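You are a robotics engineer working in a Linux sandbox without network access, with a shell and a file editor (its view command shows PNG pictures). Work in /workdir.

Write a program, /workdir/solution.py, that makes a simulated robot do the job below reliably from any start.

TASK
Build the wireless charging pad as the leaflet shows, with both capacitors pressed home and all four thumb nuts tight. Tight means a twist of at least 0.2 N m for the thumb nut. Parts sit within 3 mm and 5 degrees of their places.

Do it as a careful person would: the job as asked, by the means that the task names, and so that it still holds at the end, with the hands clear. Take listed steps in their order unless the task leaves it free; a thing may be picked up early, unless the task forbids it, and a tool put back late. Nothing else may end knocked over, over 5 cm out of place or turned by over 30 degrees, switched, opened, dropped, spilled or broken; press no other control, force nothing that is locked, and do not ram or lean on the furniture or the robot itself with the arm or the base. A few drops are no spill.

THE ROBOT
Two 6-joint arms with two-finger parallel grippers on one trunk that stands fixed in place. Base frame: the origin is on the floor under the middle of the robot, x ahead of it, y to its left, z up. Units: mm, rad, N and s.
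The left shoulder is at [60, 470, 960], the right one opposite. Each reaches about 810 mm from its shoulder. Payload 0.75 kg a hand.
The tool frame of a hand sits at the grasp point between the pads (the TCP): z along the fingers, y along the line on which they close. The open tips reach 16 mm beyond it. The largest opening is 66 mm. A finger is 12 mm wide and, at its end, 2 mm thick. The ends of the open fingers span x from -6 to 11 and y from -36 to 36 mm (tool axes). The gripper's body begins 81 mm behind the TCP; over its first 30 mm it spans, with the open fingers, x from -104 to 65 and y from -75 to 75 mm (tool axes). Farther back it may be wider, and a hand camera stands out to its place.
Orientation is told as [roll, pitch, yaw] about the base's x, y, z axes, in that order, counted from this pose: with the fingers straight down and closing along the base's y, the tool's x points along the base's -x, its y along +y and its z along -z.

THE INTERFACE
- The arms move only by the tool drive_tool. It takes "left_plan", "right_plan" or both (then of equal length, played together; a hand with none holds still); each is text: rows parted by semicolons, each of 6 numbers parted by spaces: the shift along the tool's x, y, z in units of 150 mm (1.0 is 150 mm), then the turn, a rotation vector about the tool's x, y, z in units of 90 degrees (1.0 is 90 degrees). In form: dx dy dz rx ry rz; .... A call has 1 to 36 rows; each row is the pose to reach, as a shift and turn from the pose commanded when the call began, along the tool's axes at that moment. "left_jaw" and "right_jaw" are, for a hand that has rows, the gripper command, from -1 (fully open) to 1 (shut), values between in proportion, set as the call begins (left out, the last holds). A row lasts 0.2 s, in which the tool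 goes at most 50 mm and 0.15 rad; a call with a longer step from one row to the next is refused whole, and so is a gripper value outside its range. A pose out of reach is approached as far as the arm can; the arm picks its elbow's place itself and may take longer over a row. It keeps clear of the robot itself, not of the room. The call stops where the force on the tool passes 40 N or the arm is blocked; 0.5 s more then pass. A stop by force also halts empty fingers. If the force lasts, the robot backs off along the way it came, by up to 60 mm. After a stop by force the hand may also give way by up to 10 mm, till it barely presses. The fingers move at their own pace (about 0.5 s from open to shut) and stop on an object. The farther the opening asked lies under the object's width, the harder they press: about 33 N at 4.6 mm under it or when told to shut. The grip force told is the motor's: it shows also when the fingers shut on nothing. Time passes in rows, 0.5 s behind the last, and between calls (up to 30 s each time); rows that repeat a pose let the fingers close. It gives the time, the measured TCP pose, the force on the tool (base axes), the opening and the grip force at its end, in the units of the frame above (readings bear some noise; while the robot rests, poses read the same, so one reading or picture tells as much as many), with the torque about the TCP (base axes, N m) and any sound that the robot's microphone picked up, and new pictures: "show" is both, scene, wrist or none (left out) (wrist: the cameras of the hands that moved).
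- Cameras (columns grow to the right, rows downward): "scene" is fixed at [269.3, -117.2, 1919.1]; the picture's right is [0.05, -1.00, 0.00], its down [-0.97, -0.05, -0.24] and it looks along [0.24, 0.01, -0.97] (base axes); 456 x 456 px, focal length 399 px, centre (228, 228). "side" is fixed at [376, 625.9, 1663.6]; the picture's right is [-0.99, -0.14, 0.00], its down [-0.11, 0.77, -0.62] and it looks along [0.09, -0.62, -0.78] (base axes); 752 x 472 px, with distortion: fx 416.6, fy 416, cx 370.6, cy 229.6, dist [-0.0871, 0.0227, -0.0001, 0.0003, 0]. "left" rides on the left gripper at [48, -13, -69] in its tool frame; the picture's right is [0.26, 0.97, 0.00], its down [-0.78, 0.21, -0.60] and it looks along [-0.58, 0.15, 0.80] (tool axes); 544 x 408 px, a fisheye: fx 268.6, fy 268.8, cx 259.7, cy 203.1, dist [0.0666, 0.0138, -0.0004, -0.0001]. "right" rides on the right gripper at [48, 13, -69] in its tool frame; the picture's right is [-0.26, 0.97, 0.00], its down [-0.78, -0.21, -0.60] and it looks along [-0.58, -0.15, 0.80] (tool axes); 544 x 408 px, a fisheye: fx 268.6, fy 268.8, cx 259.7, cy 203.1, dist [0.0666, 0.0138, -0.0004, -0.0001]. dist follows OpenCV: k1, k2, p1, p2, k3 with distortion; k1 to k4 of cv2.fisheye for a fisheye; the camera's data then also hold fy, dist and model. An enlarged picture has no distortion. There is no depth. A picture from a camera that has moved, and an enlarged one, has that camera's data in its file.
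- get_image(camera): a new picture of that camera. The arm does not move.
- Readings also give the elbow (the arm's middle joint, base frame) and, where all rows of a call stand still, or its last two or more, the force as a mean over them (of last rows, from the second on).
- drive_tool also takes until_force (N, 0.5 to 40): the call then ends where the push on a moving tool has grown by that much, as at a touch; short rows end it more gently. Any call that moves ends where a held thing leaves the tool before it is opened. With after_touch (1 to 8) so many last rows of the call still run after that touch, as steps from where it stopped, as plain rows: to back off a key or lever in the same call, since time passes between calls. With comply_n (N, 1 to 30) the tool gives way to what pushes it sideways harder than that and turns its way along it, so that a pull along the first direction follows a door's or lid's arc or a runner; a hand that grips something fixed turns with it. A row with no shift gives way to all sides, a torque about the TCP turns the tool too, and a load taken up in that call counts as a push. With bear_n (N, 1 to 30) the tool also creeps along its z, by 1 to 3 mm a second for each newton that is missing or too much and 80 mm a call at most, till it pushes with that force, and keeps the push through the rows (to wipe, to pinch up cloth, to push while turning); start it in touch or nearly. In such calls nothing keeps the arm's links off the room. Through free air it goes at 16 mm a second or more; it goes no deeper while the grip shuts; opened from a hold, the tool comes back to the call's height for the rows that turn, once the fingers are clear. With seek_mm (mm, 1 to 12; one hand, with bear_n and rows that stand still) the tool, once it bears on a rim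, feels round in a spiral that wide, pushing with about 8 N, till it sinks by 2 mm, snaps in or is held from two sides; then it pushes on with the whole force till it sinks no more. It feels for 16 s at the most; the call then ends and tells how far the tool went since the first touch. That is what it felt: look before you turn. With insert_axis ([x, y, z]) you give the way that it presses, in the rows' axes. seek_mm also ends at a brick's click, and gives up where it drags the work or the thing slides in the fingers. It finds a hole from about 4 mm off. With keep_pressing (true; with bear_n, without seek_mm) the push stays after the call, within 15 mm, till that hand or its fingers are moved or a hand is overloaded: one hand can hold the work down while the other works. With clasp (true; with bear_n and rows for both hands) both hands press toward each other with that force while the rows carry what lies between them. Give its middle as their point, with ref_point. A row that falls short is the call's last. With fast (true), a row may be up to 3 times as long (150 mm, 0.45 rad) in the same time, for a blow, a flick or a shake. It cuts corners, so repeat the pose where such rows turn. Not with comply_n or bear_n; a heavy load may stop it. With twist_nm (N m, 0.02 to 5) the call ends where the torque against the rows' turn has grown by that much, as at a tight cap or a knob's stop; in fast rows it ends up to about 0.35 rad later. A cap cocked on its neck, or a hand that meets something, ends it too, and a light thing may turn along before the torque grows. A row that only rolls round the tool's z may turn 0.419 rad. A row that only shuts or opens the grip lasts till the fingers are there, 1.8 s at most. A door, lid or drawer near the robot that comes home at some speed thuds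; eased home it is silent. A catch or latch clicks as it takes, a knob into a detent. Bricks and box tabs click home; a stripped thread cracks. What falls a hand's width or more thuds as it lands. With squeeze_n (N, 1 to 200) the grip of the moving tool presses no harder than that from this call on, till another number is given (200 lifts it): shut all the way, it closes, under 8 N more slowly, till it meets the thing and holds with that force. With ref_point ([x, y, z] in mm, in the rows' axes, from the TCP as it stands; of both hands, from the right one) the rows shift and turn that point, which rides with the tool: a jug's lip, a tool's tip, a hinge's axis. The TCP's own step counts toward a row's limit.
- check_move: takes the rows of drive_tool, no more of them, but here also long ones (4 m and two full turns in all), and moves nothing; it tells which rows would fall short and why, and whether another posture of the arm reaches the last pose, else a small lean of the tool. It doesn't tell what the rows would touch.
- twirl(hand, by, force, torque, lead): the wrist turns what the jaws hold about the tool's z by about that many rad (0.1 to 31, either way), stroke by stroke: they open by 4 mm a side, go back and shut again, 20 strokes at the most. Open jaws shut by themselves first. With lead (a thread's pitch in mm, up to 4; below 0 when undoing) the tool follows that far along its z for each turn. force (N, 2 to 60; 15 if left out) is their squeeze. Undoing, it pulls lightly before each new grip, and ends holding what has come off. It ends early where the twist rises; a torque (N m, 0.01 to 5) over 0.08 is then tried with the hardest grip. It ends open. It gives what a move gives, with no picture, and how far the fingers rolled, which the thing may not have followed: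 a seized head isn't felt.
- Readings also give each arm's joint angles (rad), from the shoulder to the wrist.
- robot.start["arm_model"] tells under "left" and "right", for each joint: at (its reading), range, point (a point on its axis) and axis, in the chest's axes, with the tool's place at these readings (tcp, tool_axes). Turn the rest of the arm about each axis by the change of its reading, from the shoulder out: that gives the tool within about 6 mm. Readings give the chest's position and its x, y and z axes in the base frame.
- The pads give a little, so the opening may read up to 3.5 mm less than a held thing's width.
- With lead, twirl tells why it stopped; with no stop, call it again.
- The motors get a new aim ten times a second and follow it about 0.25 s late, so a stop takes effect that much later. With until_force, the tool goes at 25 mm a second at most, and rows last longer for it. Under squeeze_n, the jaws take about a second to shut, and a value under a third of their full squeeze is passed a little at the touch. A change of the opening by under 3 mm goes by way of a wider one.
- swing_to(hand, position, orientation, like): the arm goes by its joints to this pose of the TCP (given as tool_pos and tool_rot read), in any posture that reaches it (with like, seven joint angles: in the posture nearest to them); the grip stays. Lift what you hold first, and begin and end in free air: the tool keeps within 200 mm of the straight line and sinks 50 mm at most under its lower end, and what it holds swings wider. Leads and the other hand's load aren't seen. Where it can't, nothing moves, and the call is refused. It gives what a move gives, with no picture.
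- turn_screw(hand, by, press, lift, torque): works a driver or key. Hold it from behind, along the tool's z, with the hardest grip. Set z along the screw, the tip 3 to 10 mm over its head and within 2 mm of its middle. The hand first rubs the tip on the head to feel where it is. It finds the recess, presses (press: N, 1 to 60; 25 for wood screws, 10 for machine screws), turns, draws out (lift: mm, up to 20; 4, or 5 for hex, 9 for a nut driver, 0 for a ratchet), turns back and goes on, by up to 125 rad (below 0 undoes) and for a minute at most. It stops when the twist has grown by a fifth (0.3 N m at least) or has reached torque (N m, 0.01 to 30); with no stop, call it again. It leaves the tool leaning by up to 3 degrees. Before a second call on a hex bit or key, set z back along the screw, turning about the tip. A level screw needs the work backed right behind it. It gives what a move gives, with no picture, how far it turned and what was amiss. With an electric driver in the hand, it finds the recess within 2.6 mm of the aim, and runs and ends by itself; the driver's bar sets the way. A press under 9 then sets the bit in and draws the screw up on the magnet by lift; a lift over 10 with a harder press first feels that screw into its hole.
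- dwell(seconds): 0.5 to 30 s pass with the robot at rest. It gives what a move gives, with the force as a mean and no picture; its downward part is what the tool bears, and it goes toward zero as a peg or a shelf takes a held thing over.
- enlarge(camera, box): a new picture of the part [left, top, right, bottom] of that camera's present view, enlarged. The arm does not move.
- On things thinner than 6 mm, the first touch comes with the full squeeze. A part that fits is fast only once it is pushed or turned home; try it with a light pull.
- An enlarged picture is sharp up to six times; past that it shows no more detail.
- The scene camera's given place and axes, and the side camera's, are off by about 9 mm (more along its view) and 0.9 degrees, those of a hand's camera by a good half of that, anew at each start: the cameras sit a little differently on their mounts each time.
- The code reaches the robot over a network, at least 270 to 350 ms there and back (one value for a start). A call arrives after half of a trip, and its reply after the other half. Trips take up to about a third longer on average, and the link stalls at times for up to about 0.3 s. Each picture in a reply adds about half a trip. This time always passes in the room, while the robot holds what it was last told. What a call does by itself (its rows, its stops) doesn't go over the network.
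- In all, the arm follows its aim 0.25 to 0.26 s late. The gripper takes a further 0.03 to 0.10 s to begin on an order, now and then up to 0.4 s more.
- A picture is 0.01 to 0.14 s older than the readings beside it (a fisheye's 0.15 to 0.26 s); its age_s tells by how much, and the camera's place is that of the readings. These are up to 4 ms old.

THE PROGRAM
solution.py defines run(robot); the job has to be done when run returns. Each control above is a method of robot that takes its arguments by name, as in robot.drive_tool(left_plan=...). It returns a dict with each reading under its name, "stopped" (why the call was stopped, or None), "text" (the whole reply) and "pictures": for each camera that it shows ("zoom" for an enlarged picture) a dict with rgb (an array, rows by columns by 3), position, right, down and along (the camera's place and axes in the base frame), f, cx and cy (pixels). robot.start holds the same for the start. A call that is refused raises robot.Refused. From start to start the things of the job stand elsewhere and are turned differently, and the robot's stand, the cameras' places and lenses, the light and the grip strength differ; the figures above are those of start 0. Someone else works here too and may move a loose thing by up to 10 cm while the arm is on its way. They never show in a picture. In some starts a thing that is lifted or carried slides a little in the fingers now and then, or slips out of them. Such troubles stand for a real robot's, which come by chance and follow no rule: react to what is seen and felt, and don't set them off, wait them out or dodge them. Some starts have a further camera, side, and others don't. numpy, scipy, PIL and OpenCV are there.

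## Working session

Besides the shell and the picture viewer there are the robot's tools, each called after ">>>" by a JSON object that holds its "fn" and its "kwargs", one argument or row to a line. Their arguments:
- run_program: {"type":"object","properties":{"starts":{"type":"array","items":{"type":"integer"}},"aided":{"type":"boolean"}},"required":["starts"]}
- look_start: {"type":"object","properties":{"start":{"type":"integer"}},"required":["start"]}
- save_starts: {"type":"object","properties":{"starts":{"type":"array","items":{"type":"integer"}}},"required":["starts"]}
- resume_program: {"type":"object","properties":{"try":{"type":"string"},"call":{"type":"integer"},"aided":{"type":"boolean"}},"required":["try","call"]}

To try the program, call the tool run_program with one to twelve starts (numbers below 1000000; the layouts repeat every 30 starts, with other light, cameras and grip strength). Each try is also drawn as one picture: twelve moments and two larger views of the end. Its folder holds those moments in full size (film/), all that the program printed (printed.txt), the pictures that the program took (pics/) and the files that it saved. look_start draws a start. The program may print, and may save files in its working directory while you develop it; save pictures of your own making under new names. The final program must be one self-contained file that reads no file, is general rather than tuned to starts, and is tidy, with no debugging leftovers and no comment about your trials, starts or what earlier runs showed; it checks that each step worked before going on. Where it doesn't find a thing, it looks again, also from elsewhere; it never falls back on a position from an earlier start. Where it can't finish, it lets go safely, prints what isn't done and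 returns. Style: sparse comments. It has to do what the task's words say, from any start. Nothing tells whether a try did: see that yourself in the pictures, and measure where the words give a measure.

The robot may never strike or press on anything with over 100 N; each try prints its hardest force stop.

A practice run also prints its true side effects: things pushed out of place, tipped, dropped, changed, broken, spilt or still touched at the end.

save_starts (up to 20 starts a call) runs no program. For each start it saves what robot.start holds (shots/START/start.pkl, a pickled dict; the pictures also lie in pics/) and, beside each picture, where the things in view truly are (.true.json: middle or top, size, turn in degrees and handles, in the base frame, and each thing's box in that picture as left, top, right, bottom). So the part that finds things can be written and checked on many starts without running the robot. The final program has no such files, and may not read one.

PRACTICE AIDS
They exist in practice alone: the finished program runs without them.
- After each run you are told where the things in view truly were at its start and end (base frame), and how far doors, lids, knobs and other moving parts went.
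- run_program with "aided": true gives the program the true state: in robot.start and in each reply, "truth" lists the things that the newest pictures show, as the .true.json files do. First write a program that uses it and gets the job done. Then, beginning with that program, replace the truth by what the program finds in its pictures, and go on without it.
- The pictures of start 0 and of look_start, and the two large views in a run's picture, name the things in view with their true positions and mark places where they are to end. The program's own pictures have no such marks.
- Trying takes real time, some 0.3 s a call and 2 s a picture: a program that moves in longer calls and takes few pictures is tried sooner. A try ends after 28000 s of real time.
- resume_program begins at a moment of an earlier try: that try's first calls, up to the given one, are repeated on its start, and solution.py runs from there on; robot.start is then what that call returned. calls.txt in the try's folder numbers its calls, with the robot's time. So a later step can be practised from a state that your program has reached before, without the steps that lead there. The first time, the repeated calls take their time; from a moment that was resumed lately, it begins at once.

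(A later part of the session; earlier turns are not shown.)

```bash
cd /workdir && ls && wc -l src/*.py && cat src/10_arm.py
```

```text
build.sh
c1.py
c2.py
c3.py
c4.py
e1.py
e2.py
e3.py
e4.py
e5.py
e6.py
f1.py
f2.py
f3.py
g1.py
g2.py
g3.py
geo.py
kin.py
m1.py
mont.py
off.py
pics
runs
shots
solution.py
src
start0
t.py
v
xlib.py
  337 src/10_arm.py
  268 src/20_sight.py
   33 src/30_parts.py
   74 src/40_find.py
   32 src/dev.py
  744 total
"""Builds the wireless charging pad. Units: mm, rad, N."""
import itertools

import cv2
import numpy as np
from scipy import ndimage
from scipy.optimize import least_squares
from scipy.spatial.transform import Rotation

PI = np.pi
DEG = PI / 180
UP = np.array([0., 0., 1.])
BENCH = 740.


class Trouble(Exception):
    """A step did not work out."""


# ---------------------------------------------------------------- rigid motions

def rot_x(a):
    c, s = np.cos(a), np.sin(a)
    return np.array([[1, 0, 0], [0, c, -s], [0, s, c]])


def rot_y(a):
    c, s = np.cos(a), np.sin(a)
    return np.array([[c, 0, s], [0, 1, 0], [-s, 0, c]])


def rot_z(a):
    c, s = np.cos(a), np.sin(a)
    return np.array([[c, -s, 0], [s, c, 0], [0, 0, 1]])


def rot_exp(v):
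    return cv2.Rodrigues(np.array(v, float))[0]


def rot_log(R):
    v = np.array([R[2, 1] - R[1, 2], R[0, 2] - R[2, 0], R[1, 0] - R[0, 1]]) / 2
    sine, cosine = norm(v), (R[0, 0] + R[1, 1] + R[2, 2] - 1) / 2
    if cosine < -.9:
        return Rotation.from_matrix(R[:3, :3]).as_rotvec()
    return v * (np.arctan2(sine, cosine) / sine if sine > 1e-9 else 1)


def pose(p=(0, 0, 0), R=None):
    T = np.eye(4)
    T[:3, 3] = p
    if R is not None:
        T[:3, :3] = R
    return T


def flat(x, y, z, yaw=0.):
    return pose((x, y, z), rot_z(yaw))


def inv(T):
    return pose(-T[:3, :3].T @ T[:3, 3], T[:3, :3].T)


def apply(T, P):
    return np.asarray(P, float) @ T[:3, :3].T + T[:3, 3]


def shifted(T, d):
    return pose(T[:3, 3] + d, T[:3, :3])


def raised(T, dz):
    return shifted(T, UP * dz)


def nudged(T, step):
    return pose(T[:3, 3] + step[:3], rot_exp(step[3:]) @ T[:3, :3])


def difference(T, start):
    return np.r_[T[:3, 3] - start[:3, 3], rot_log(T @ inv(start))]


def mean_pose(poses):
    return nudged(poses[0], np.mean([difference(T, poses[0]) for T in poses], 0))


def yaw_of(T):
    return np.arctan2(T[1, 0], T[0, 0])


def tilt_of(T):
    return np.arccos(np.clip(T[2, 2], -1, 1))


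def wrap(a, period=2 * PI):
    return (a + period / 2) % period - period / 2


def norm(v):
    return float(np.linalg.norm(v))


def unit(v):
    return v / np.maximum(np.linalg.norm(v, axis=-1, keepdims=True), 1e-9)


def gap(A, B):
    return norm(A[:2, 3] - B[:2, 3])


# ---------------------------------------------------------------- arm kinematics

SHOULDER = {'left': np.array([60., 470., 960.]), 'right': np.array([60., -470., 960.])}
UPPER, FORE, HAND = 305.85, 300., 199.7
DOWN = np.diag([-1., 1., -1.])
FLANGE = np.array([[0., 0., 1.], [0., 1., 0.], [-1., 0., 0.]])
STIFFNESS = np.array([30., 100., 82., 11., 30., 10.]) * 1000


def chain(side, q):
    """The tool's pose, and a point on each joint's axis with that axis."""
    A0 = rot_z(q[0])
    A1 = A0 @ rot_y(q[1])
    A2 = A1 @ rot_y(q[2])
    A3 = A2 @ rot_x(q[3])
    A4 = A3 @ rot_y(q[4])
    s = SHOULDER[side]
    e = s + UPPER * A1[:, 0]
    w = e + FORE * A2[:, 0]
    T = pose(w + HAND * A4[:, 0], A4 @ rot_x(q[5]) @ FLANGE)
    return T, np.array([s, s, e, w, w, w]), np.array([UP, A0[:, 1], A0[:, 1], A2[:, 0], A3[:, 1], A4[:, 0]])


def fk(side, q):
    return chain(side, q)[0]


def jacobian(side, q):
    T, points, axes = chain(side, q)
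    return np.vstack([np.cross(axes, T[:3, 3] - points).T, axes.T])


def ik(side, T):
    w = T[:3, 3] - HAND * T[:3, 2] - SHOULDER[side]
    r = np.hypot(w[0], w[1])
    bend = np.arccos(np.clip((w @ w - UPPER ** 2 - FORE ** 2) / (2 * UPPER * FORE), -1, 1))
    waist = np.arctan2(w[1], w[0])
    lift = -np.arctan2(w[2], r) - np.arctan2(FORE * np.sin(bend), UPPER + FORE * np.cos(bend))
    M = (rot_z(waist) @ rot_y(lift + bend)).T @ T[:3, :3] @ FLANGE.T
    return np.array([waist, lift, bend, np.arctan2(M[1, 0], -M[2, 0]),
                     np.arccos(np.clip(M[0, 0], -1, 1)), np.arctan2(M[0, 1], M[0, 2])])


def tool_at(p, yaw=0., lean=0., cant=0.):
    """Fingers down, turned by yaw; lean swings the tips away from the camera's side, cant along the jaws."""
    return pose(p, rot_z(yaw) @ rot_y(-lean) @ rot_x(cant) @ DOWN)


def weight_on(side, q):
    """The arm's own weight as each joint bears it, in rough proportion."""
    T, _, axes = chain(side, q)
    hand = axes @ np.cross(T[:3, 2], -UP)
    a, b = np.cos(q[1]), np.cos(q[1] + q[2])
    return np.array([0, .65 * a + .34 * b + .12 * hand[1], b, hand[3], hand[4], 0])


def between(side, A, B):
    """A straight way from A to B on which the wrist rolls within its range."""
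    def split(T):
        q = ik(side, T)
        M = rot_z(-q[0]) @ T[:3, :3] @ DOWN
        axis = np.cross(UP, M[:, 2])
        swing = unit(axis) * tilt_of(M)
        roll = yaw_of(rot_exp(-swing) @ M)
        roll += 2 * PI * np.round((-q[5] - roll) / (2 * PI))
        return np.r_[T[:3, 3], swing, q[0], roll]

    a, b = split(A), split(B)

    def at(t):
        v = a + (b - a) * t
        return pose(v[:3], rot_z(v[6]) @ rot_exp(v[3:6]) @ rot_z(v[7]) @ DOWN)

    turn = np.hypot(abs(b[6] + b[7] - a[6] - a[7]), norm(b[3:6] - a[3:6]) + abs(b[6] - a[6]) * max(norm(a[3:6]), norm(b[3:6])))
    return at, norm(b[:3] - a[:3]), turn


def paced(length, turn, step, ease=True):
    """Shares of a way at which its rows lie; the last ones are short."""
    size = max(length, turn * step / .125, 1e-6)
    steps, last = [], 2.5 if ease else step
    while sum(steps) < size:
        steps.append(min(last, step))
        last *= 2.2
    if ease and len(steps) > 4:
        steps.append(steps[-1] / 3)
    return np.cumsum(steps[::-1]) / sum(steps)


class Arm:
    """One soft arm. Its aims are set off by each joint's sag and friction, so that it stops where it is meant to."""

    SAG = np.array([0, 26., 11.9, 7.3, 7.3, 0]) / 1000
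    PLAY = np.array([4.2, 13., 8.5, 2.4, 2., 4.8]) / 1000
    STILL = np.array([.5, .6, .8, 1.2, 1.5, 2.]) / 1000

    def __init__(self, robot, side):
        self.robot, self.side = robot, side
        self.offset, self.root = np.zeros(6), np.eye(4)
        self.trim = np.zeros((2, 6))
        self.load = 0.
        self.jaw = 66.
        self.mounts = []
        self.note(robot.start)
        self.mount = self.told_mount
        self.aim = self.read.copy()
        self.synced = False

    def note(self, reply):
        side = self.side
        self.reply = reply
        turn = Rotation.from_euler('xyz', reply[side + '_tool_rot']).as_matrix()
        self.read = pose(reply[side + '_tool_pos'], turn @ DOWN)
        self.force = np.array(reply[side + '_wrist_force'], float)
        self.moment = np.array(reply[side + '_moment'], float)
        self.width = float(reply[side + '_gripper_width'])
        self.picture = (reply.get('pictures') or {}).get(side)
        if self.picture is not None:
            if len(self.mounts) < 10:
                self.mounts.append(inv(self.read) @ camera_pose(self.picture))
                self.told_mount = mean_pose(self.mounts)
            self.read = camera_pose(self.picture) @ inv(self.told_mount)
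        self.q = ik(side, self.read)

    @property
    def tool(self):
        return self.root @ fk(self.side, self.q + self.offset)

    def joints_for(self, T):
        return ik(self.side, inv(self.root) @ T) - self.offset

    def aim_for(self, q, way, push=None):
        force = -UP * self.load - (0 if push is None else push)
        sag = self.SAG * weight_on(self.side, q) + jacobian(self.side, q)[:3].T @ force / STIFFNESS
        trim = self.trim.mean(0) + way * (self.trim[0] - self.trim[1]) / 2
        return q - sag + way * self.PLAY + trim

    def aims_along(self, poses, push=None):
        q = [self.q] + [self.joints_for(T) for T in poses]
        way, turned, aims = np.zeros(6), self.q.copy(), []
        for k in range(1, len(q)):
            moved = np.abs(q[k] - turned) > self.STILL
            way = np.where(moved, np.sign(q[k] - turned), way)
            turned = np.where(moved, q[k], turned)
            aims.append(fk(self.side, self.aim_for(q[k], way, push)))
        self.way, self.goal = way, q[-1]
        return aims

    def rows_for(self, aims):
        rows = []
        for T in aims:
            D = inv(self.aim) @ T
            rows.append(' '.join('%.6f' % v for v in np.r_[D[:3, 3] / 150, rot_log(D) / (PI / 2)]))
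        return '; '.join(rows)

    def learn(self):
        goal = fk(self.side, self.goal)
        miss = np.r_[goal[:3, 3] - self.read[:3, 3], .3 * rot_log(goal @ inv(self.read))]
        short = np.clip(np.linalg.solve(jacobian(self.side, self.q), miss), -.02, .02)
        self.trim += np.array([self.way > 0, self.way < 0]) * .45 * short + (self.way != 0) * .2 * short
        self.trim -= .1 * (self.trim - self.trim.mean(0))

    def sync(self):
        """Makes the commanded pose a known one. Needs free air."""
        T = fk(self.side, self.aim_for(self.q, np.zeros(6)))
        turn = Rotation.from_matrix(T[:3, :3] @ DOWN).as_euler('xyz')
        self.note(self.robot.swing_to(hand=self.side, position=T[:3, 3].tolist(), orientation=turn.tolist()))
        self.aim, self.synced = T, True

    def drive(self, aims, jaw=None, look=False, **options):
        aims = close_steps(self.aim, aims)
        for k in range(0, len(aims), 36):
            part = aims[k:k + 36]
            call = {self.side + '_plan': self.rows_for(part), **options}
            if jaw is not None:
                call[self.side + '_jaw'] = float(np.clip(1 - jaw / 33, -1, 1))
                self.jaw = jaw
            if look and k + 36 >= len(aims):
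                call['show'] = 'wrist'
            self.note(self.robot.drive_tool(**call))
            self.aim = part[-1]
            if self.reply['stopped']:
                self.aim, self.synced = fk(self.side, self.aim_for(self.q, np.zeros(6))), False
                break
        return self.reply['stopped']

    def way_through(self, goals, step):
        poses, start = [], self.tool
        for k, goal in enumerate(goals):
            at, length, turn = between(self.side, start, goal)
            poses += [at(t) for t in paced(length, turn, step, k == len(goals) - 1)]
            start = goal
        return poses

    def move(self, *goals, step=36., free=True, hold=0, **options):
        aims = self.aims_along(self.way_through(goals, step))
        stopped = self.drive(aims + aims[-1:] * hold, **options)
        if free and not stopped:
            self.learn()
        return stopped

    def settle(self, goal, tolerance=.7, tries=5, **options):
        for _ in range(tries):
            now = self.tool
            turn = norm(rot_log(goal @ inv(now)))
            if norm(goal[:3, 3] - now[:3, 3]) < tolerance and turn < .012:
                return True
            self.move(goal if turn > .007 else pose(goal[:3, 3], now[:3, :3]), **options)
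        return False


def close_steps(start, aims):
    """Splits rows that are longer than a row may be."""
    out = []
    for T in aims:
        d, w = T[:3, 3] - start[:3, 3], rot_log(T @ inv(start))
        n = int(max(norm(d) / 49, norm(w) / .147)) + 1
        out += [pose(start[:3, 3] + d * k / n, rot_exp(w * k / n) @ start[:3, :3]) for k in range(1, n)] + [T]
        start = T
    return out


def camera_pose(picture):
    axes = np.array([picture['right'], picture['down'], picture['along']], float).T
    return pose(picture['position'], Rotation.from_matrix(axes).as_matrix())
```

```bash
cd /workdir && cat src/20_sight.py src/30_parts.py src/40_find.py
```

```text
# ---------------------------------------------------------------- shapes

# Colour as the cameras show it, and how much its brightness varies.
LOOKS = {
    'ground': ((130, 160, 160), .3), 'plate': ((150, 150, 148), .5), 'black': ((35, 35, 35), .4),
    'ferrite': ((85, 83, 83), .35), 'white': ((235, 228, 212), .25), 'steel': ((165, 168, 165), .6),
    'gold': ((170, 120, 25), .4), 'red': ((185, 50, 45), .3), 'beige': ((222, 208, 155), .25),
    'copper': ((170, 90, 50), .3), 'hole': ((65, 62, 55), .4), 'eyelet': ((125, 122, 110), .3),
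    'finger': ((48, 48, 47), .4), 'tint': ((105, 145, 150), .1), 'unknown': ((1, 1, 1), 99.)}
LOOK_INDEX = {name: k for k, name in enumerate(LOOKS)}
OPPONENT = np.array([[1 / 3, 1 / 3, 1 / 3], [1, -1, 0], [0, -1, 1]], np.float32)
LOOK_TONE = np.log(np.array([v[0] for v in LOOKS.values()]) + 12.) @ OPPONENT.T
LOOK_SPREAD = np.array([v[1] for v in LOOKS.values()])


def block(look, x, y, z, top=None):
    """A box between the given bounds; top gives other bounds in x and y for its upper face."""
    def ring(x, y, z):
        return [[x[0], y[0], z], [x[1], y[0], z], [x[1], y[1], z], [x[0], y[1], z]]
    return look, np.array([ring(x, y, z[0]), ring(*(top or (x, y)), z[1])], float)


def rod(look, x, y, *levels, sides=20):
    """A round, convex solid through the given (radius, height) levels."""
    a = (np.arange(sides) + .5) * 2 * PI / sides
    grow = 2 / (1 + np.cos(PI / sides))
    return look, np.array([np.c_[x + grow * r * np.cos(a), y + grow * r * np.sin(a), np.full(sides, z)] for r, z in levels])


def disc(look, x, y, radius, z, sides=16):
    return rod(look, x, y, (radius, z - .01), (radius, z + .01), sides=sides)


def placed(T, solids):
    return [(look, apply(T, rings)) for look, rings in solids]


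class Shape:
    """Convex solids, each a stack of rings, with sample points along their edges."""

    def __init__(self, solids, spacing=2.):
        self.solids = solids
        self.corners = np.vstack([rings.reshape(-1, 3) for _, rings in solids])
        self.planes, self.balls, edges, first = [], [], [], 0
        for index, (_, rings) in enumerate(solids):
            k, n = rings.shape[:2]
            after, middle = np.roll(rings, -1, 1), rings.mean((0, 1))
            sides = np.cross(after[1:] - rings[:-1], rings[1:] - after[:-1]).reshape(-1, 3)
            ends = np.cross(rings - middle, after - middle).sum(1)[[0, -1]]
            on = np.vstack([(rings[:-1] + after[1:]).reshape(-1, 3) / 2, rings[[0, -1]].mean(1)])
            normals = unit(np.vstack([sides, ends]))
            normals *= np.sign(((on - middle) * normals).sum(1))[:, None]
            self.planes.append((normals, (normals * on).sum(1)))
            self.balls.append(np.r_[middle, np.linalg.norm(rings - middle, axis=2).max()])
            corner = first + np.arange(k * n).reshape(k, n)
            face = np.vstack([np.full(n, (k - 1) * n), np.arange((k - 1) * n).reshape(k - 1, n), np.full(n, (k - 1) * n + 1)])
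            a, b = np.r_[corner.ravel(), corner[:-1].ravel()], np.r_[np.roll(corner, -1, 1).ravel(), corner[1:].ravel()]
            left, right = np.r_[face[:-1].ravel(), face[1:-1].ravel()], np.r_[face[1:].ravel(), np.roll(face[1:-1], 1, 1).ravel()]
            edges.append(np.c_[a, b, np.full(len(a), index), normals[left], normals[right]])
            first += k * n
        edges, self.balls = np.vstack(edges), np.array(self.balls)
        self.looks = np.array([LOOK_INDEX[look] for look, _ in solids])
        ends = edges[:, :2].astype(int)
        length = np.linalg.norm(np.diff(self.corners[ends], axis=1)[:, 0], axis=1)
        count = np.where(length > .3, np.ceil(length / spacing / np.maximum(1, length / 60)), 0).astype(int)
        which = np.repeat(np.arange(len(edges)), count)
        self.ends, self.share = ends[which], np.concatenate([(np.arange(c) + .5) / c for c in count if c])[:, None]
        a, b = self.corners[self.ends[:, 0]], self.corners[self.ends[:, 1]]
        self.points, self.tangents = a + (b - a) * self.share, unit(b - a)
        self.owner, self.faces = edges[which, 2].astype(int), edges[which, 3:].reshape(-1, 2, 3)

    def hit(self, eye, rays):
        """For each ray from the eye: the distance to the first solid, its index and its normal there."""
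        depth, solid, normal = np.full(len(rays), np.inf), np.full(len(rays), -1), np.zeros((len(rays), 3))
        to = self.balls[:, :3] - eye
        near = (to ** 2).sum(1)[:, None] - np.maximum(to @ rays.T, 0) ** 2 < self.balls[:, 3:] ** 2
        for index in np.flatnonzero(near.any(1)):
            normals, offsets = self.planes[index]
            some = np.flatnonzero(near[index])
            slope = rays[some] @ normals.T
            t = (offsets - normals @ eye) / np.where(slope == 0, 1e-12, slope)
            entries = np.where(slope < 0, t, -np.inf)
            entry = entries.max(1)
            good = (entry < np.where(slope < 0, np.inf, t).min(1)) & (entry > 0) & (entry < depth[some])
            depth[some[good]], solid[some[good]] = entry[good], index
            normal[some[good]] = normals[entries[good].argmax(1)]
        return depth, solid, normal


# ---------------------------------------------------------------- pictures

class View:
    """A picture, the camera's pose, and the shapes (with their poses) that may hide things in it."""

    def __init__(self, picture, camera, others=()):
        self.rgb = cv2.GaussianBlur(picture['rgb'].astype(np.float32), (0, 0), .6)
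        self.tone = np.log(self.rgb + 12) @ OPPONENT.T
        self.camera, self.others = camera, list(others)
        self.focal = np.array([picture['f'], picture.get('fy', picture['f'])], float)
        self.centre = np.array([picture['cx'], picture['cy']], float)
        self.fisheye = picture.get('model') == 'fisheye'
        self.dist = np.r_[np.array(picture['dist'] if self.fisheye else [0.])[::-1], 1.]
        self.size = np.array(self.rgb.shape[1::-1])

    @property
    def eye(self):
        return self.camera[:3, 3]

    def project(self, points):
        P = (points - self.eye) @ self.camera[:3, :3]
        r = np.hypot(P[..., 0], P[..., 1]) + 1e-9
        angle = np.minimum(np.arctan2(r, P[..., 2]), 1.5)
        out = angle * np.polyval(self.dist, angle ** 2) if self.fisheye else np.tan(angle)
        return P[..., :2] * (out / r)[..., None] * self.focal + self.centre

    def rays(self, pixels):
        p = (np.asarray(pixels, float) - self.centre) / self.focal
        r = np.hypot(p[..., 0], p[..., 1]) + 1e-9
        angles = np.linspace(0, 1.5, 400)
        angle = np.interp(r, angles * np.polyval(self.dist, angles ** 2), angles) if self.fisheye else np.arctan(r)
        return np.concatenate([p * (np.sin(angle) / r)[..., None], np.cos(angle)[..., None]], -1) @ self.camera[:3, :3].T

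    def ground(self, pixels, z):
        rays = self.rays(pixels)
        return self.eye + rays * ((z - self.eye[2]) / np.minimum(rays[..., 2], -.05))[..., None]

    def inside(self, pixels, margin=3):
        return ((pixels > margin) & (pixels < self.size - 1 - margin)).all(-1) & (np.linalg.norm((pixels - self.centre) / self.focal, axis=-1) < 1.12)

    def sample(self, pixels, image=None):
        return cv2.remap(self.rgb if image is None else image, pixels.astype(np.float32), None, cv2.INTER_LINEAR, borderMode=cv2.BORDER_REPLICATE)

    def open_at(self, pixels):
        """Whether the pixels are in the picture and clear of the shapes known to be in the way."""
        coarse = np.dstack(np.meshgrid(np.arange(0, self.size[0] + 3, 4), np.arange(0, self.size[1] + 3, 4)))
        free = self.cast(self.rays(coarse).reshape(-1, 3), self.others)[0] < 0
        free = cv2.erode(free.reshape(coarse.shape[:2]).astype(np.float32), np.ones((3, 3)))
        return self.inside(pixels) & (self.sample(pixels / 4, free) > .5)

    def cast(self, rays, shapes):
        """For each ray: which of the shapes it meets first, the solid, the distance, its look and how far that faces up."""
        n = len(rays)
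        which, solid, depth = np.full(n, -1), np.full(n, -1), np.full(n, np.inf)
        look, facing = np.full(n, LOOK_INDEX['ground']), np.ones(n)
        for k, (shape, T) in enumerate(shapes):
            d, s, normal = shape.hit(apply(inv(T), self.eye), rays @ T[:3, :3])
            first = d < depth
            which[first], solid[first], depth[first] = k, s[first], d[first]
            look[first], facing[first] = shape.looks[s[first]], normal[first] @ T[2, :3]
        return which, solid, depth, look, facing


class Outline:
    """The edges of a shape that a view should show, and the change of colour across each."""

    def __init__(self, view, shape, T, limit=700):
        self.view, self.shape = view, shape
        sight = unit(shape.points - apply(inv(T), view.eye))
        front = np.einsum('nfk,nk->nf', shape.faces, sight) < 0
        crease = front.all(1) & ((shape.faces[:, 0] * shape.faces[:, 1]).sum(1) < .8)
        across = np.cross(shape.tangents, sight)
        some = np.flatnonzero((crease | (front[:, 0] != front[:, 1])) & (np.linalg.norm(across, axis=1) > .15))
        some = some[view.inside(view.project(apply(T, shape.points[some])))]
        points, across = apply(T, shape.points[some]), unit(across[some]) @ T[:3, :3].T
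        distance = np.linalg.norm(points - view.eye, axis=1)
        offsets = np.array([-1, 1, -3, 3])[:, None, None] * across * (distance[:, None] * .8 / view.focal[0])
        rays = unit(points + offsets - view.eye).reshape(-1, 3)
        which, solid, depth, look, facing = (v.reshape(4, -1) for v in view.cast(rays, [(shape, T)] + view.others))
        seen = ((which[:2] == 0) & (solid[:2] == shape.owner[some])).any(0) & (depth[:2] > distance * .93).all(0)
        seen &= ~((which > 0) & (depth < distance * .97)).any(0)
        change = LOOK_TONE[look[1]] - LOOK_TONE[look[0]]
        change[:, 0] += .35 * (np.maximum(facing[1], 0) - np.maximum(facing[0], 0))
        spread = np.where(look[0] == look[1], .22, np.hypot(LOOK_SPREAD[look[0]], LOOK_SPREAD[look[1]]))
        spread = np.c_[spread, np.full((len(some), 2), .09)]
        plain = (look[0] != look[1]) | (LOOK_TONE[look[0], 0] > 4.3)
        seen &= plain & (spread[:, 0] < 9) & (np.linalg.norm(change / spread, axis=1) > 1.2)
        keep = np.flatnonzero(seen)
        keep = keep[np.unique(np.linspace(0, len(keep) - 1, min(len(keep), limit)).astype(int))] if len(keep) else keep
        self.index, self.change, self.spread = some[keep], change[keep], spread[keep]
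        self.points, self.across = shape.points[self.index], across[keep] @ T[:3, :3]
        self.tangents, self.distance = shape.tangents[self.index], distance[keep]

    def __len__(self):
        return len(self.index)

    def agreement(self, found):
        wanted = self.change / self.spread
        size = np.linalg.norm(wanted, axis=1)
        found = found / self.spread
        match = (found * wanted).sum(-1) / size
        return np.clip(match / (.5 * size), 0, 1) * (match / (np.linalg.norm(found, axis=-1) + 1e-6)) ** 2

    def scores(self, poses, width=2.):
        """A quick, rough measure of how well each of many poses suits the picture."""
        view, poses = self.view, np.array(poses)
        span = self.across * (self.distance * width / view.focal[0])[:, None]
        tones = []
        for side in (-1, 1):
            points = (self.points + side * span) @ poses[:, :3, :3].transpose(0, 2, 1) + poses[:, None, :3, 3]
            tones.append(view.sample(view.project(points), view.tone))
        return self.agreement(tones[1] - tones[0]).mean(1)

    def search(self, T, reach):
        """Looks across each edge for the step in colour that suits it best."""
        view, points = self.view, apply(T, self.points)
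        pixels = view.project(points)
        along = unit(view.project(points + .1 * self.tangents @ T[:3, :3].T) - pixels)
        normal = along[:, ::-1] * (1, -1)
        normal *= np.sign(((view.project(points + .1 * self.across @ T[:3, :3].T) - pixels) * normal).sum(1))[:, None]
        steps = np.arange(-np.ceil(reach) - 2.5, np.ceil(reach) + 2.6, .5)
        line = pixels[:, None] + steps[:, None] * normal[:, None]
        colour = sum(view.sample(line + k * along[:, None]) for k in (-1, 0, 1)) / 3
        slope = np.linalg.norm(colour[:, 2:] - colour[:, :-2], axis=2)
        before, here, after = slope[:, 2:-4], slope[:, 3:-3], slope[:, 4:-2]
        tone = np.log(colour + 12) @ OPPONENT.T
        merit = self.agreement((tone[:, 7:-1] - tone[:, 1:-7]).transpose(1, 0, 2)).T
        merit *= (here >= before) & (here > after) & (here > 3)
        best = (merit * (1 + .2 * here / (here.max(1, keepdims=True) + 1)) / (1 + (steps[4:-4] / reach) ** 2)).argmax(1)
        pick = np.arange(len(best)), best
        fine = .25 * (after - before)[pick] / np.maximum((2 * here - before - after)[pick], 1e-6)
        self.normal, self.merit = normal, np.where(merit[pick] > .2, merit[pick], 0)
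        self.found = pixels + normal * (steps[4:-4][best] + np.clip(fine, -.25, .25))[:, None]

    def errors(self, T):
        """Each edge's distance from what was found, and its slope by a shift and a turn of the shape."""
        points = apply(T, self.points)
        pixels = self.view.project(points + .05 * np.vstack([np.zeros(3), np.eye(3)])[:, None])
        slope = ((pixels[1:] - pixels[0]) * self.normal).sum(2).T / .05
        return ((self.found - pixels[0]) * self.normal).sum(1), np.c_[slope, np.cross(points - T[:3, 3], slope)]


def grid(*axes):
    return np.array(list(itertools.product(*axes)), float)


def steps_to(limit, step):
    return np.arange(-(limit // step), limit // step + 1) * step


def belief(*spreads):
    """The weight of a guess at a pose that is good to the given shifts and turns."""
    return np.diag(1 / np.array(spreads, float) ** 2)


class Fit:
    """A shape's pose that suits the edges in some views; support is the share of them that was found."""

    def __init__(self, views, shape, guess, prior, reach=8., start=None):
        T = guess if start is None else start
        self.pose, self.support, self.count, self.weight, self.outlines = T, 0., 0, prior, []
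        for reaches in ([reach, reach * .7, reach * .45], [3., 2., 2.]):
            outlines = [o for o in (Outline(view, shape, T) for view in views) if len(o)]
            if sum(map(len, outlines)) < 8:
                return
            for width in np.maximum(reaches, 2.):
                for outline in outlines:
                    outline.search(T, width)
                merit = np.concatenate([o.merit for o in outlines])
                for _ in range(3):
                    error, slope = (np.concatenate(v) for v in zip(*(o.errors(T) for o in outlines)))
                    trust = merit / (1 + (error / (.3 * width)) ** 2) ** 2
                    trust /= (1 + len(error) / 100) * (width / 4) ** 2
                    weight = slope.T @ (slope * trust[:, None]) + prior
                    T = nudged(T, np.linalg.solve(weight, slope.T @ (trust * error) - prior @ difference(T, guess)))
        self.pose, self.weight, self.outlines, self.count = T, weight, outlines, len(error)
        self.support = float(np.mean((merit > 0) * np.exp(-(error / 1.2) ** 2)))


# ---------------------------------------------------------------- the things

PLATE, STUD_TOP = 10., 67.
STUDS = [(-70., 74.), (-70., -74.), (70., 74.), (70., -74.)]
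POCKETS = [flat(0, 0, PLATE, PI / 6 + k * PI / 3) @ flat(47, 0, 0) for k in range(6)]


def base_solids():
    """The origin is on the bench under the post; x points to the sockets."""
    solids = [block('plate', (-89.4, 136.6), (-89.1, 89.1), (8.5, PLATE)), rod('white', 0, 0, (10, PLATE), (10, 38), (7, 40))]
    bracket = [block('black', (25.35, 27.95), (-10.45, 10.45), (0, 4.8), ((26, 27.95), (-10.45, 10.45)))]
    bracket += [block('black', (15, 27.95), (7.85 * s, 10.45 * s), (0, 4.8), ((15, 27.95), (8.5 * s, 10.45 * s))) for s in (-1, 1)]
    for pocket in POCKETS:
        solids += placed(pocket, bracket) + placed(pocket @ flat(0, 0, 0, PI), bracket)
    for x, y in STUDS:
        solids.append(rod('steel', x, y, (3, PLATE), (3, 65), (2, STUD_TOP), sides=10))
    for s in (-1, 1):
        solids += [rod('white', 96, 16 * s, (6.1, PLATE), (6.1, 22), sides=14),
                   rod('gold', 96, 16 * s, (2.9, 22), (2.9, 31.8), (1.9, 32.8), sides=10),
                   block('black', (111.7, 128.3), (60 * s - 21.3, 60 * s + 21.3), (PLATE, 16.9))]
    return solids


def fingers(width):
    wedge = block('finger', (-16, 16.6), (4, 19.8), (-25, 16), ((-1.2, 8.7), (0, 1.7)))
    knuckle = block('unknown', (-22, 22), (4.5, 38), (-36, -23), ((-16.5, 17.2), (3, 21)))
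    root = block('unknown', (-30, 22), (4.5, 38), (-70, -36))
    return Shape([s for side in (-1, 1) for s in placed(pose((0, side * width / 2, 0), np.diag([1, side, 1])), [wedge, knuckle, root])], 1.)


BASE = Shape(base_solids())


# ---------------------------------------------------------------- finding the base, and learning each arm's errors from it

def level_grid(centre, half, z, step):
    x, y = np.meshgrid(centre[0] + steps_to(half, step), centre[1] + steps_to(half, step))
    return np.dstack([x, y, np.full(x.shape, z)])


def find_base(view, centre, spread, yaws):
    """Looks for the pattern of black brackets round the given place."""
    step, half = 2., 70
    points = level_grid(centre, spread + half * step, BENCH + PLATE + 3, step)
    pixels = view.project(points)
    grey, seen = view.sample(pixels).mean(2) + 10, view.open_at(pixels)
    dark = (np.clip((.85 - grey / cv2.morphologyEx(grey, cv2.MORPH_CLOSE, np.ones((11, 11)))) / .3, 0, 1) * seen).astype(np.float32)
    dark = (cv2.GaussianBlur(dark, (0, 0), 1.2) - cv2.GaussianBlur(dark, (0, 0), 5)) * seen
    found = []
    for scale, yaw in itertools.product((.92, .96, 1, 1.04, 1.08), yaws):
        pattern = np.zeros((2 * half + 1,) * 2, np.uint8)
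        for look, rings in BASE.solids:
            if look == 'black':
                corners = (rings[0] @ rot_z(yaw).T)[:, :2] * scale / step + half
                cv2.fillConvexPoly(pattern, np.round(corners * 8).astype(np.int32), 255, cv2.LINE_AA, 3)
        _, score, _, (i, j) = cv2.minMaxLoc(cv2.matchTemplate(dark, np.float32(pattern / pattern.sum()), cv2.TM_CCORR))
        hub = view.eye + (points[j + half, i + half] - view.eye) / scale
        found.append((score, pose(hub - UP * (PLATE + 3), rot_z(yaw))))
    found.sort(key=lambda v: -v[0])
    guesses = []
    for _, T in found[:60]:
        if len(guesses) < 2 or all(abs(wrap(yaw_of(T) - yaw_of(other))) > .4 for other in guesses):
            guesses.append(T)
    fits = [Fit([view], BASE, T, belief(40, 40, 40, .3, .3, .3), 10.) for T in guesses[:7]]
    best = max(fits, key=lambda fit: fit.support)
    return best if best.support > .6 and best.count > 250 else None


def find_fingers(arm, pictures):
    """Where the open fingers truly are, in the tool's frame as the camera's told place has it."""
    shape, views = fingers(66.), [View(picture, arm.told_mount) for picture in pictures]
    guesses = [pose(d) for d in grid(steps_to(16, 1.6), steps_to(12, 1.5), steps_to(16, 4))]
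    scores = sum(Outline(view, shape, np.eye(4), 100).scores(guesses, 3.) for view in views[:2])
    return Fit(views, shape, np.eye(4), belief(6, 6, 6, .006, .006, .006), 7., guesses[scores.argmax()])


def calibrate(arms, sightings, base):
    """Fits joint offsets, shoulders and camera mounts to sightings of the base. Returns the base's pose."""
    spreads = np.r_[np.tile(np.r_[[.05] * 6, 3, 3, 2, np.ones(6)], len(arms)), 3, .006, .006, 50, 50, .2]
    shapes = {arm: np.linalg.cholesky(np.linalg.inv(arm.fingers.weight) + np.diag([.2, .2, .2, .002, .002, .002]) ** 2) for arm in arms}

    def settings(x):
        trunk = nudged(pose((450, 0, BENCH)), np.r_[0, 0, x[-6:-3], 0]) @ pose((-450, 0, -BENCH))
        out = {arm: (v[:6], shifted(trunk, v[6:9]), inv(nudged(arm.fingers.pose, shapes[arm] @ v[9:])) @ arm.told_mount)
               for arm, v in zip(arms, x[:-6].reshape(-1, 15))}
        return out, flat(base[0, 3] + x[-3], base[1, 3] + x[-2], BENCH, yaw_of(base) + x[-1])

    seen = []
    for arm, told, camera, fit in sightings:
        scatter = np.linalg.inv(fit.weight) + np.diag([.25, .25, .25, .001, .001, .001]) ** 2
        seen.append((arm, ik(arm.side, told @ inv(arm.told_mount)), camera, fit.pose, np.linalg.inv(np.linalg.cholesky(scatter))))

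    def residuals(x):
        values, where = settings(x)
        out = []
        for arm, q, camera, T, weight in seen:
            offset, root, mount = values[arm]
            miss = weight @ difference(camera @ inv(root @ fk(arm.side, q + offset) @ mount) @ where, T)
            out.append(miss / (1 + miss @ miss / 60) ** .25)
        return np.r_[np.concatenate(out), x / spreads]

    values, where = settings(least_squares(residuals, np.zeros(len(spreads)), x_scale=spreads, method='lm', ftol=1e-4).x)
    for arm in arms:
        arm.offset, arm.root, arm.mount = values[arm]
    return where
```

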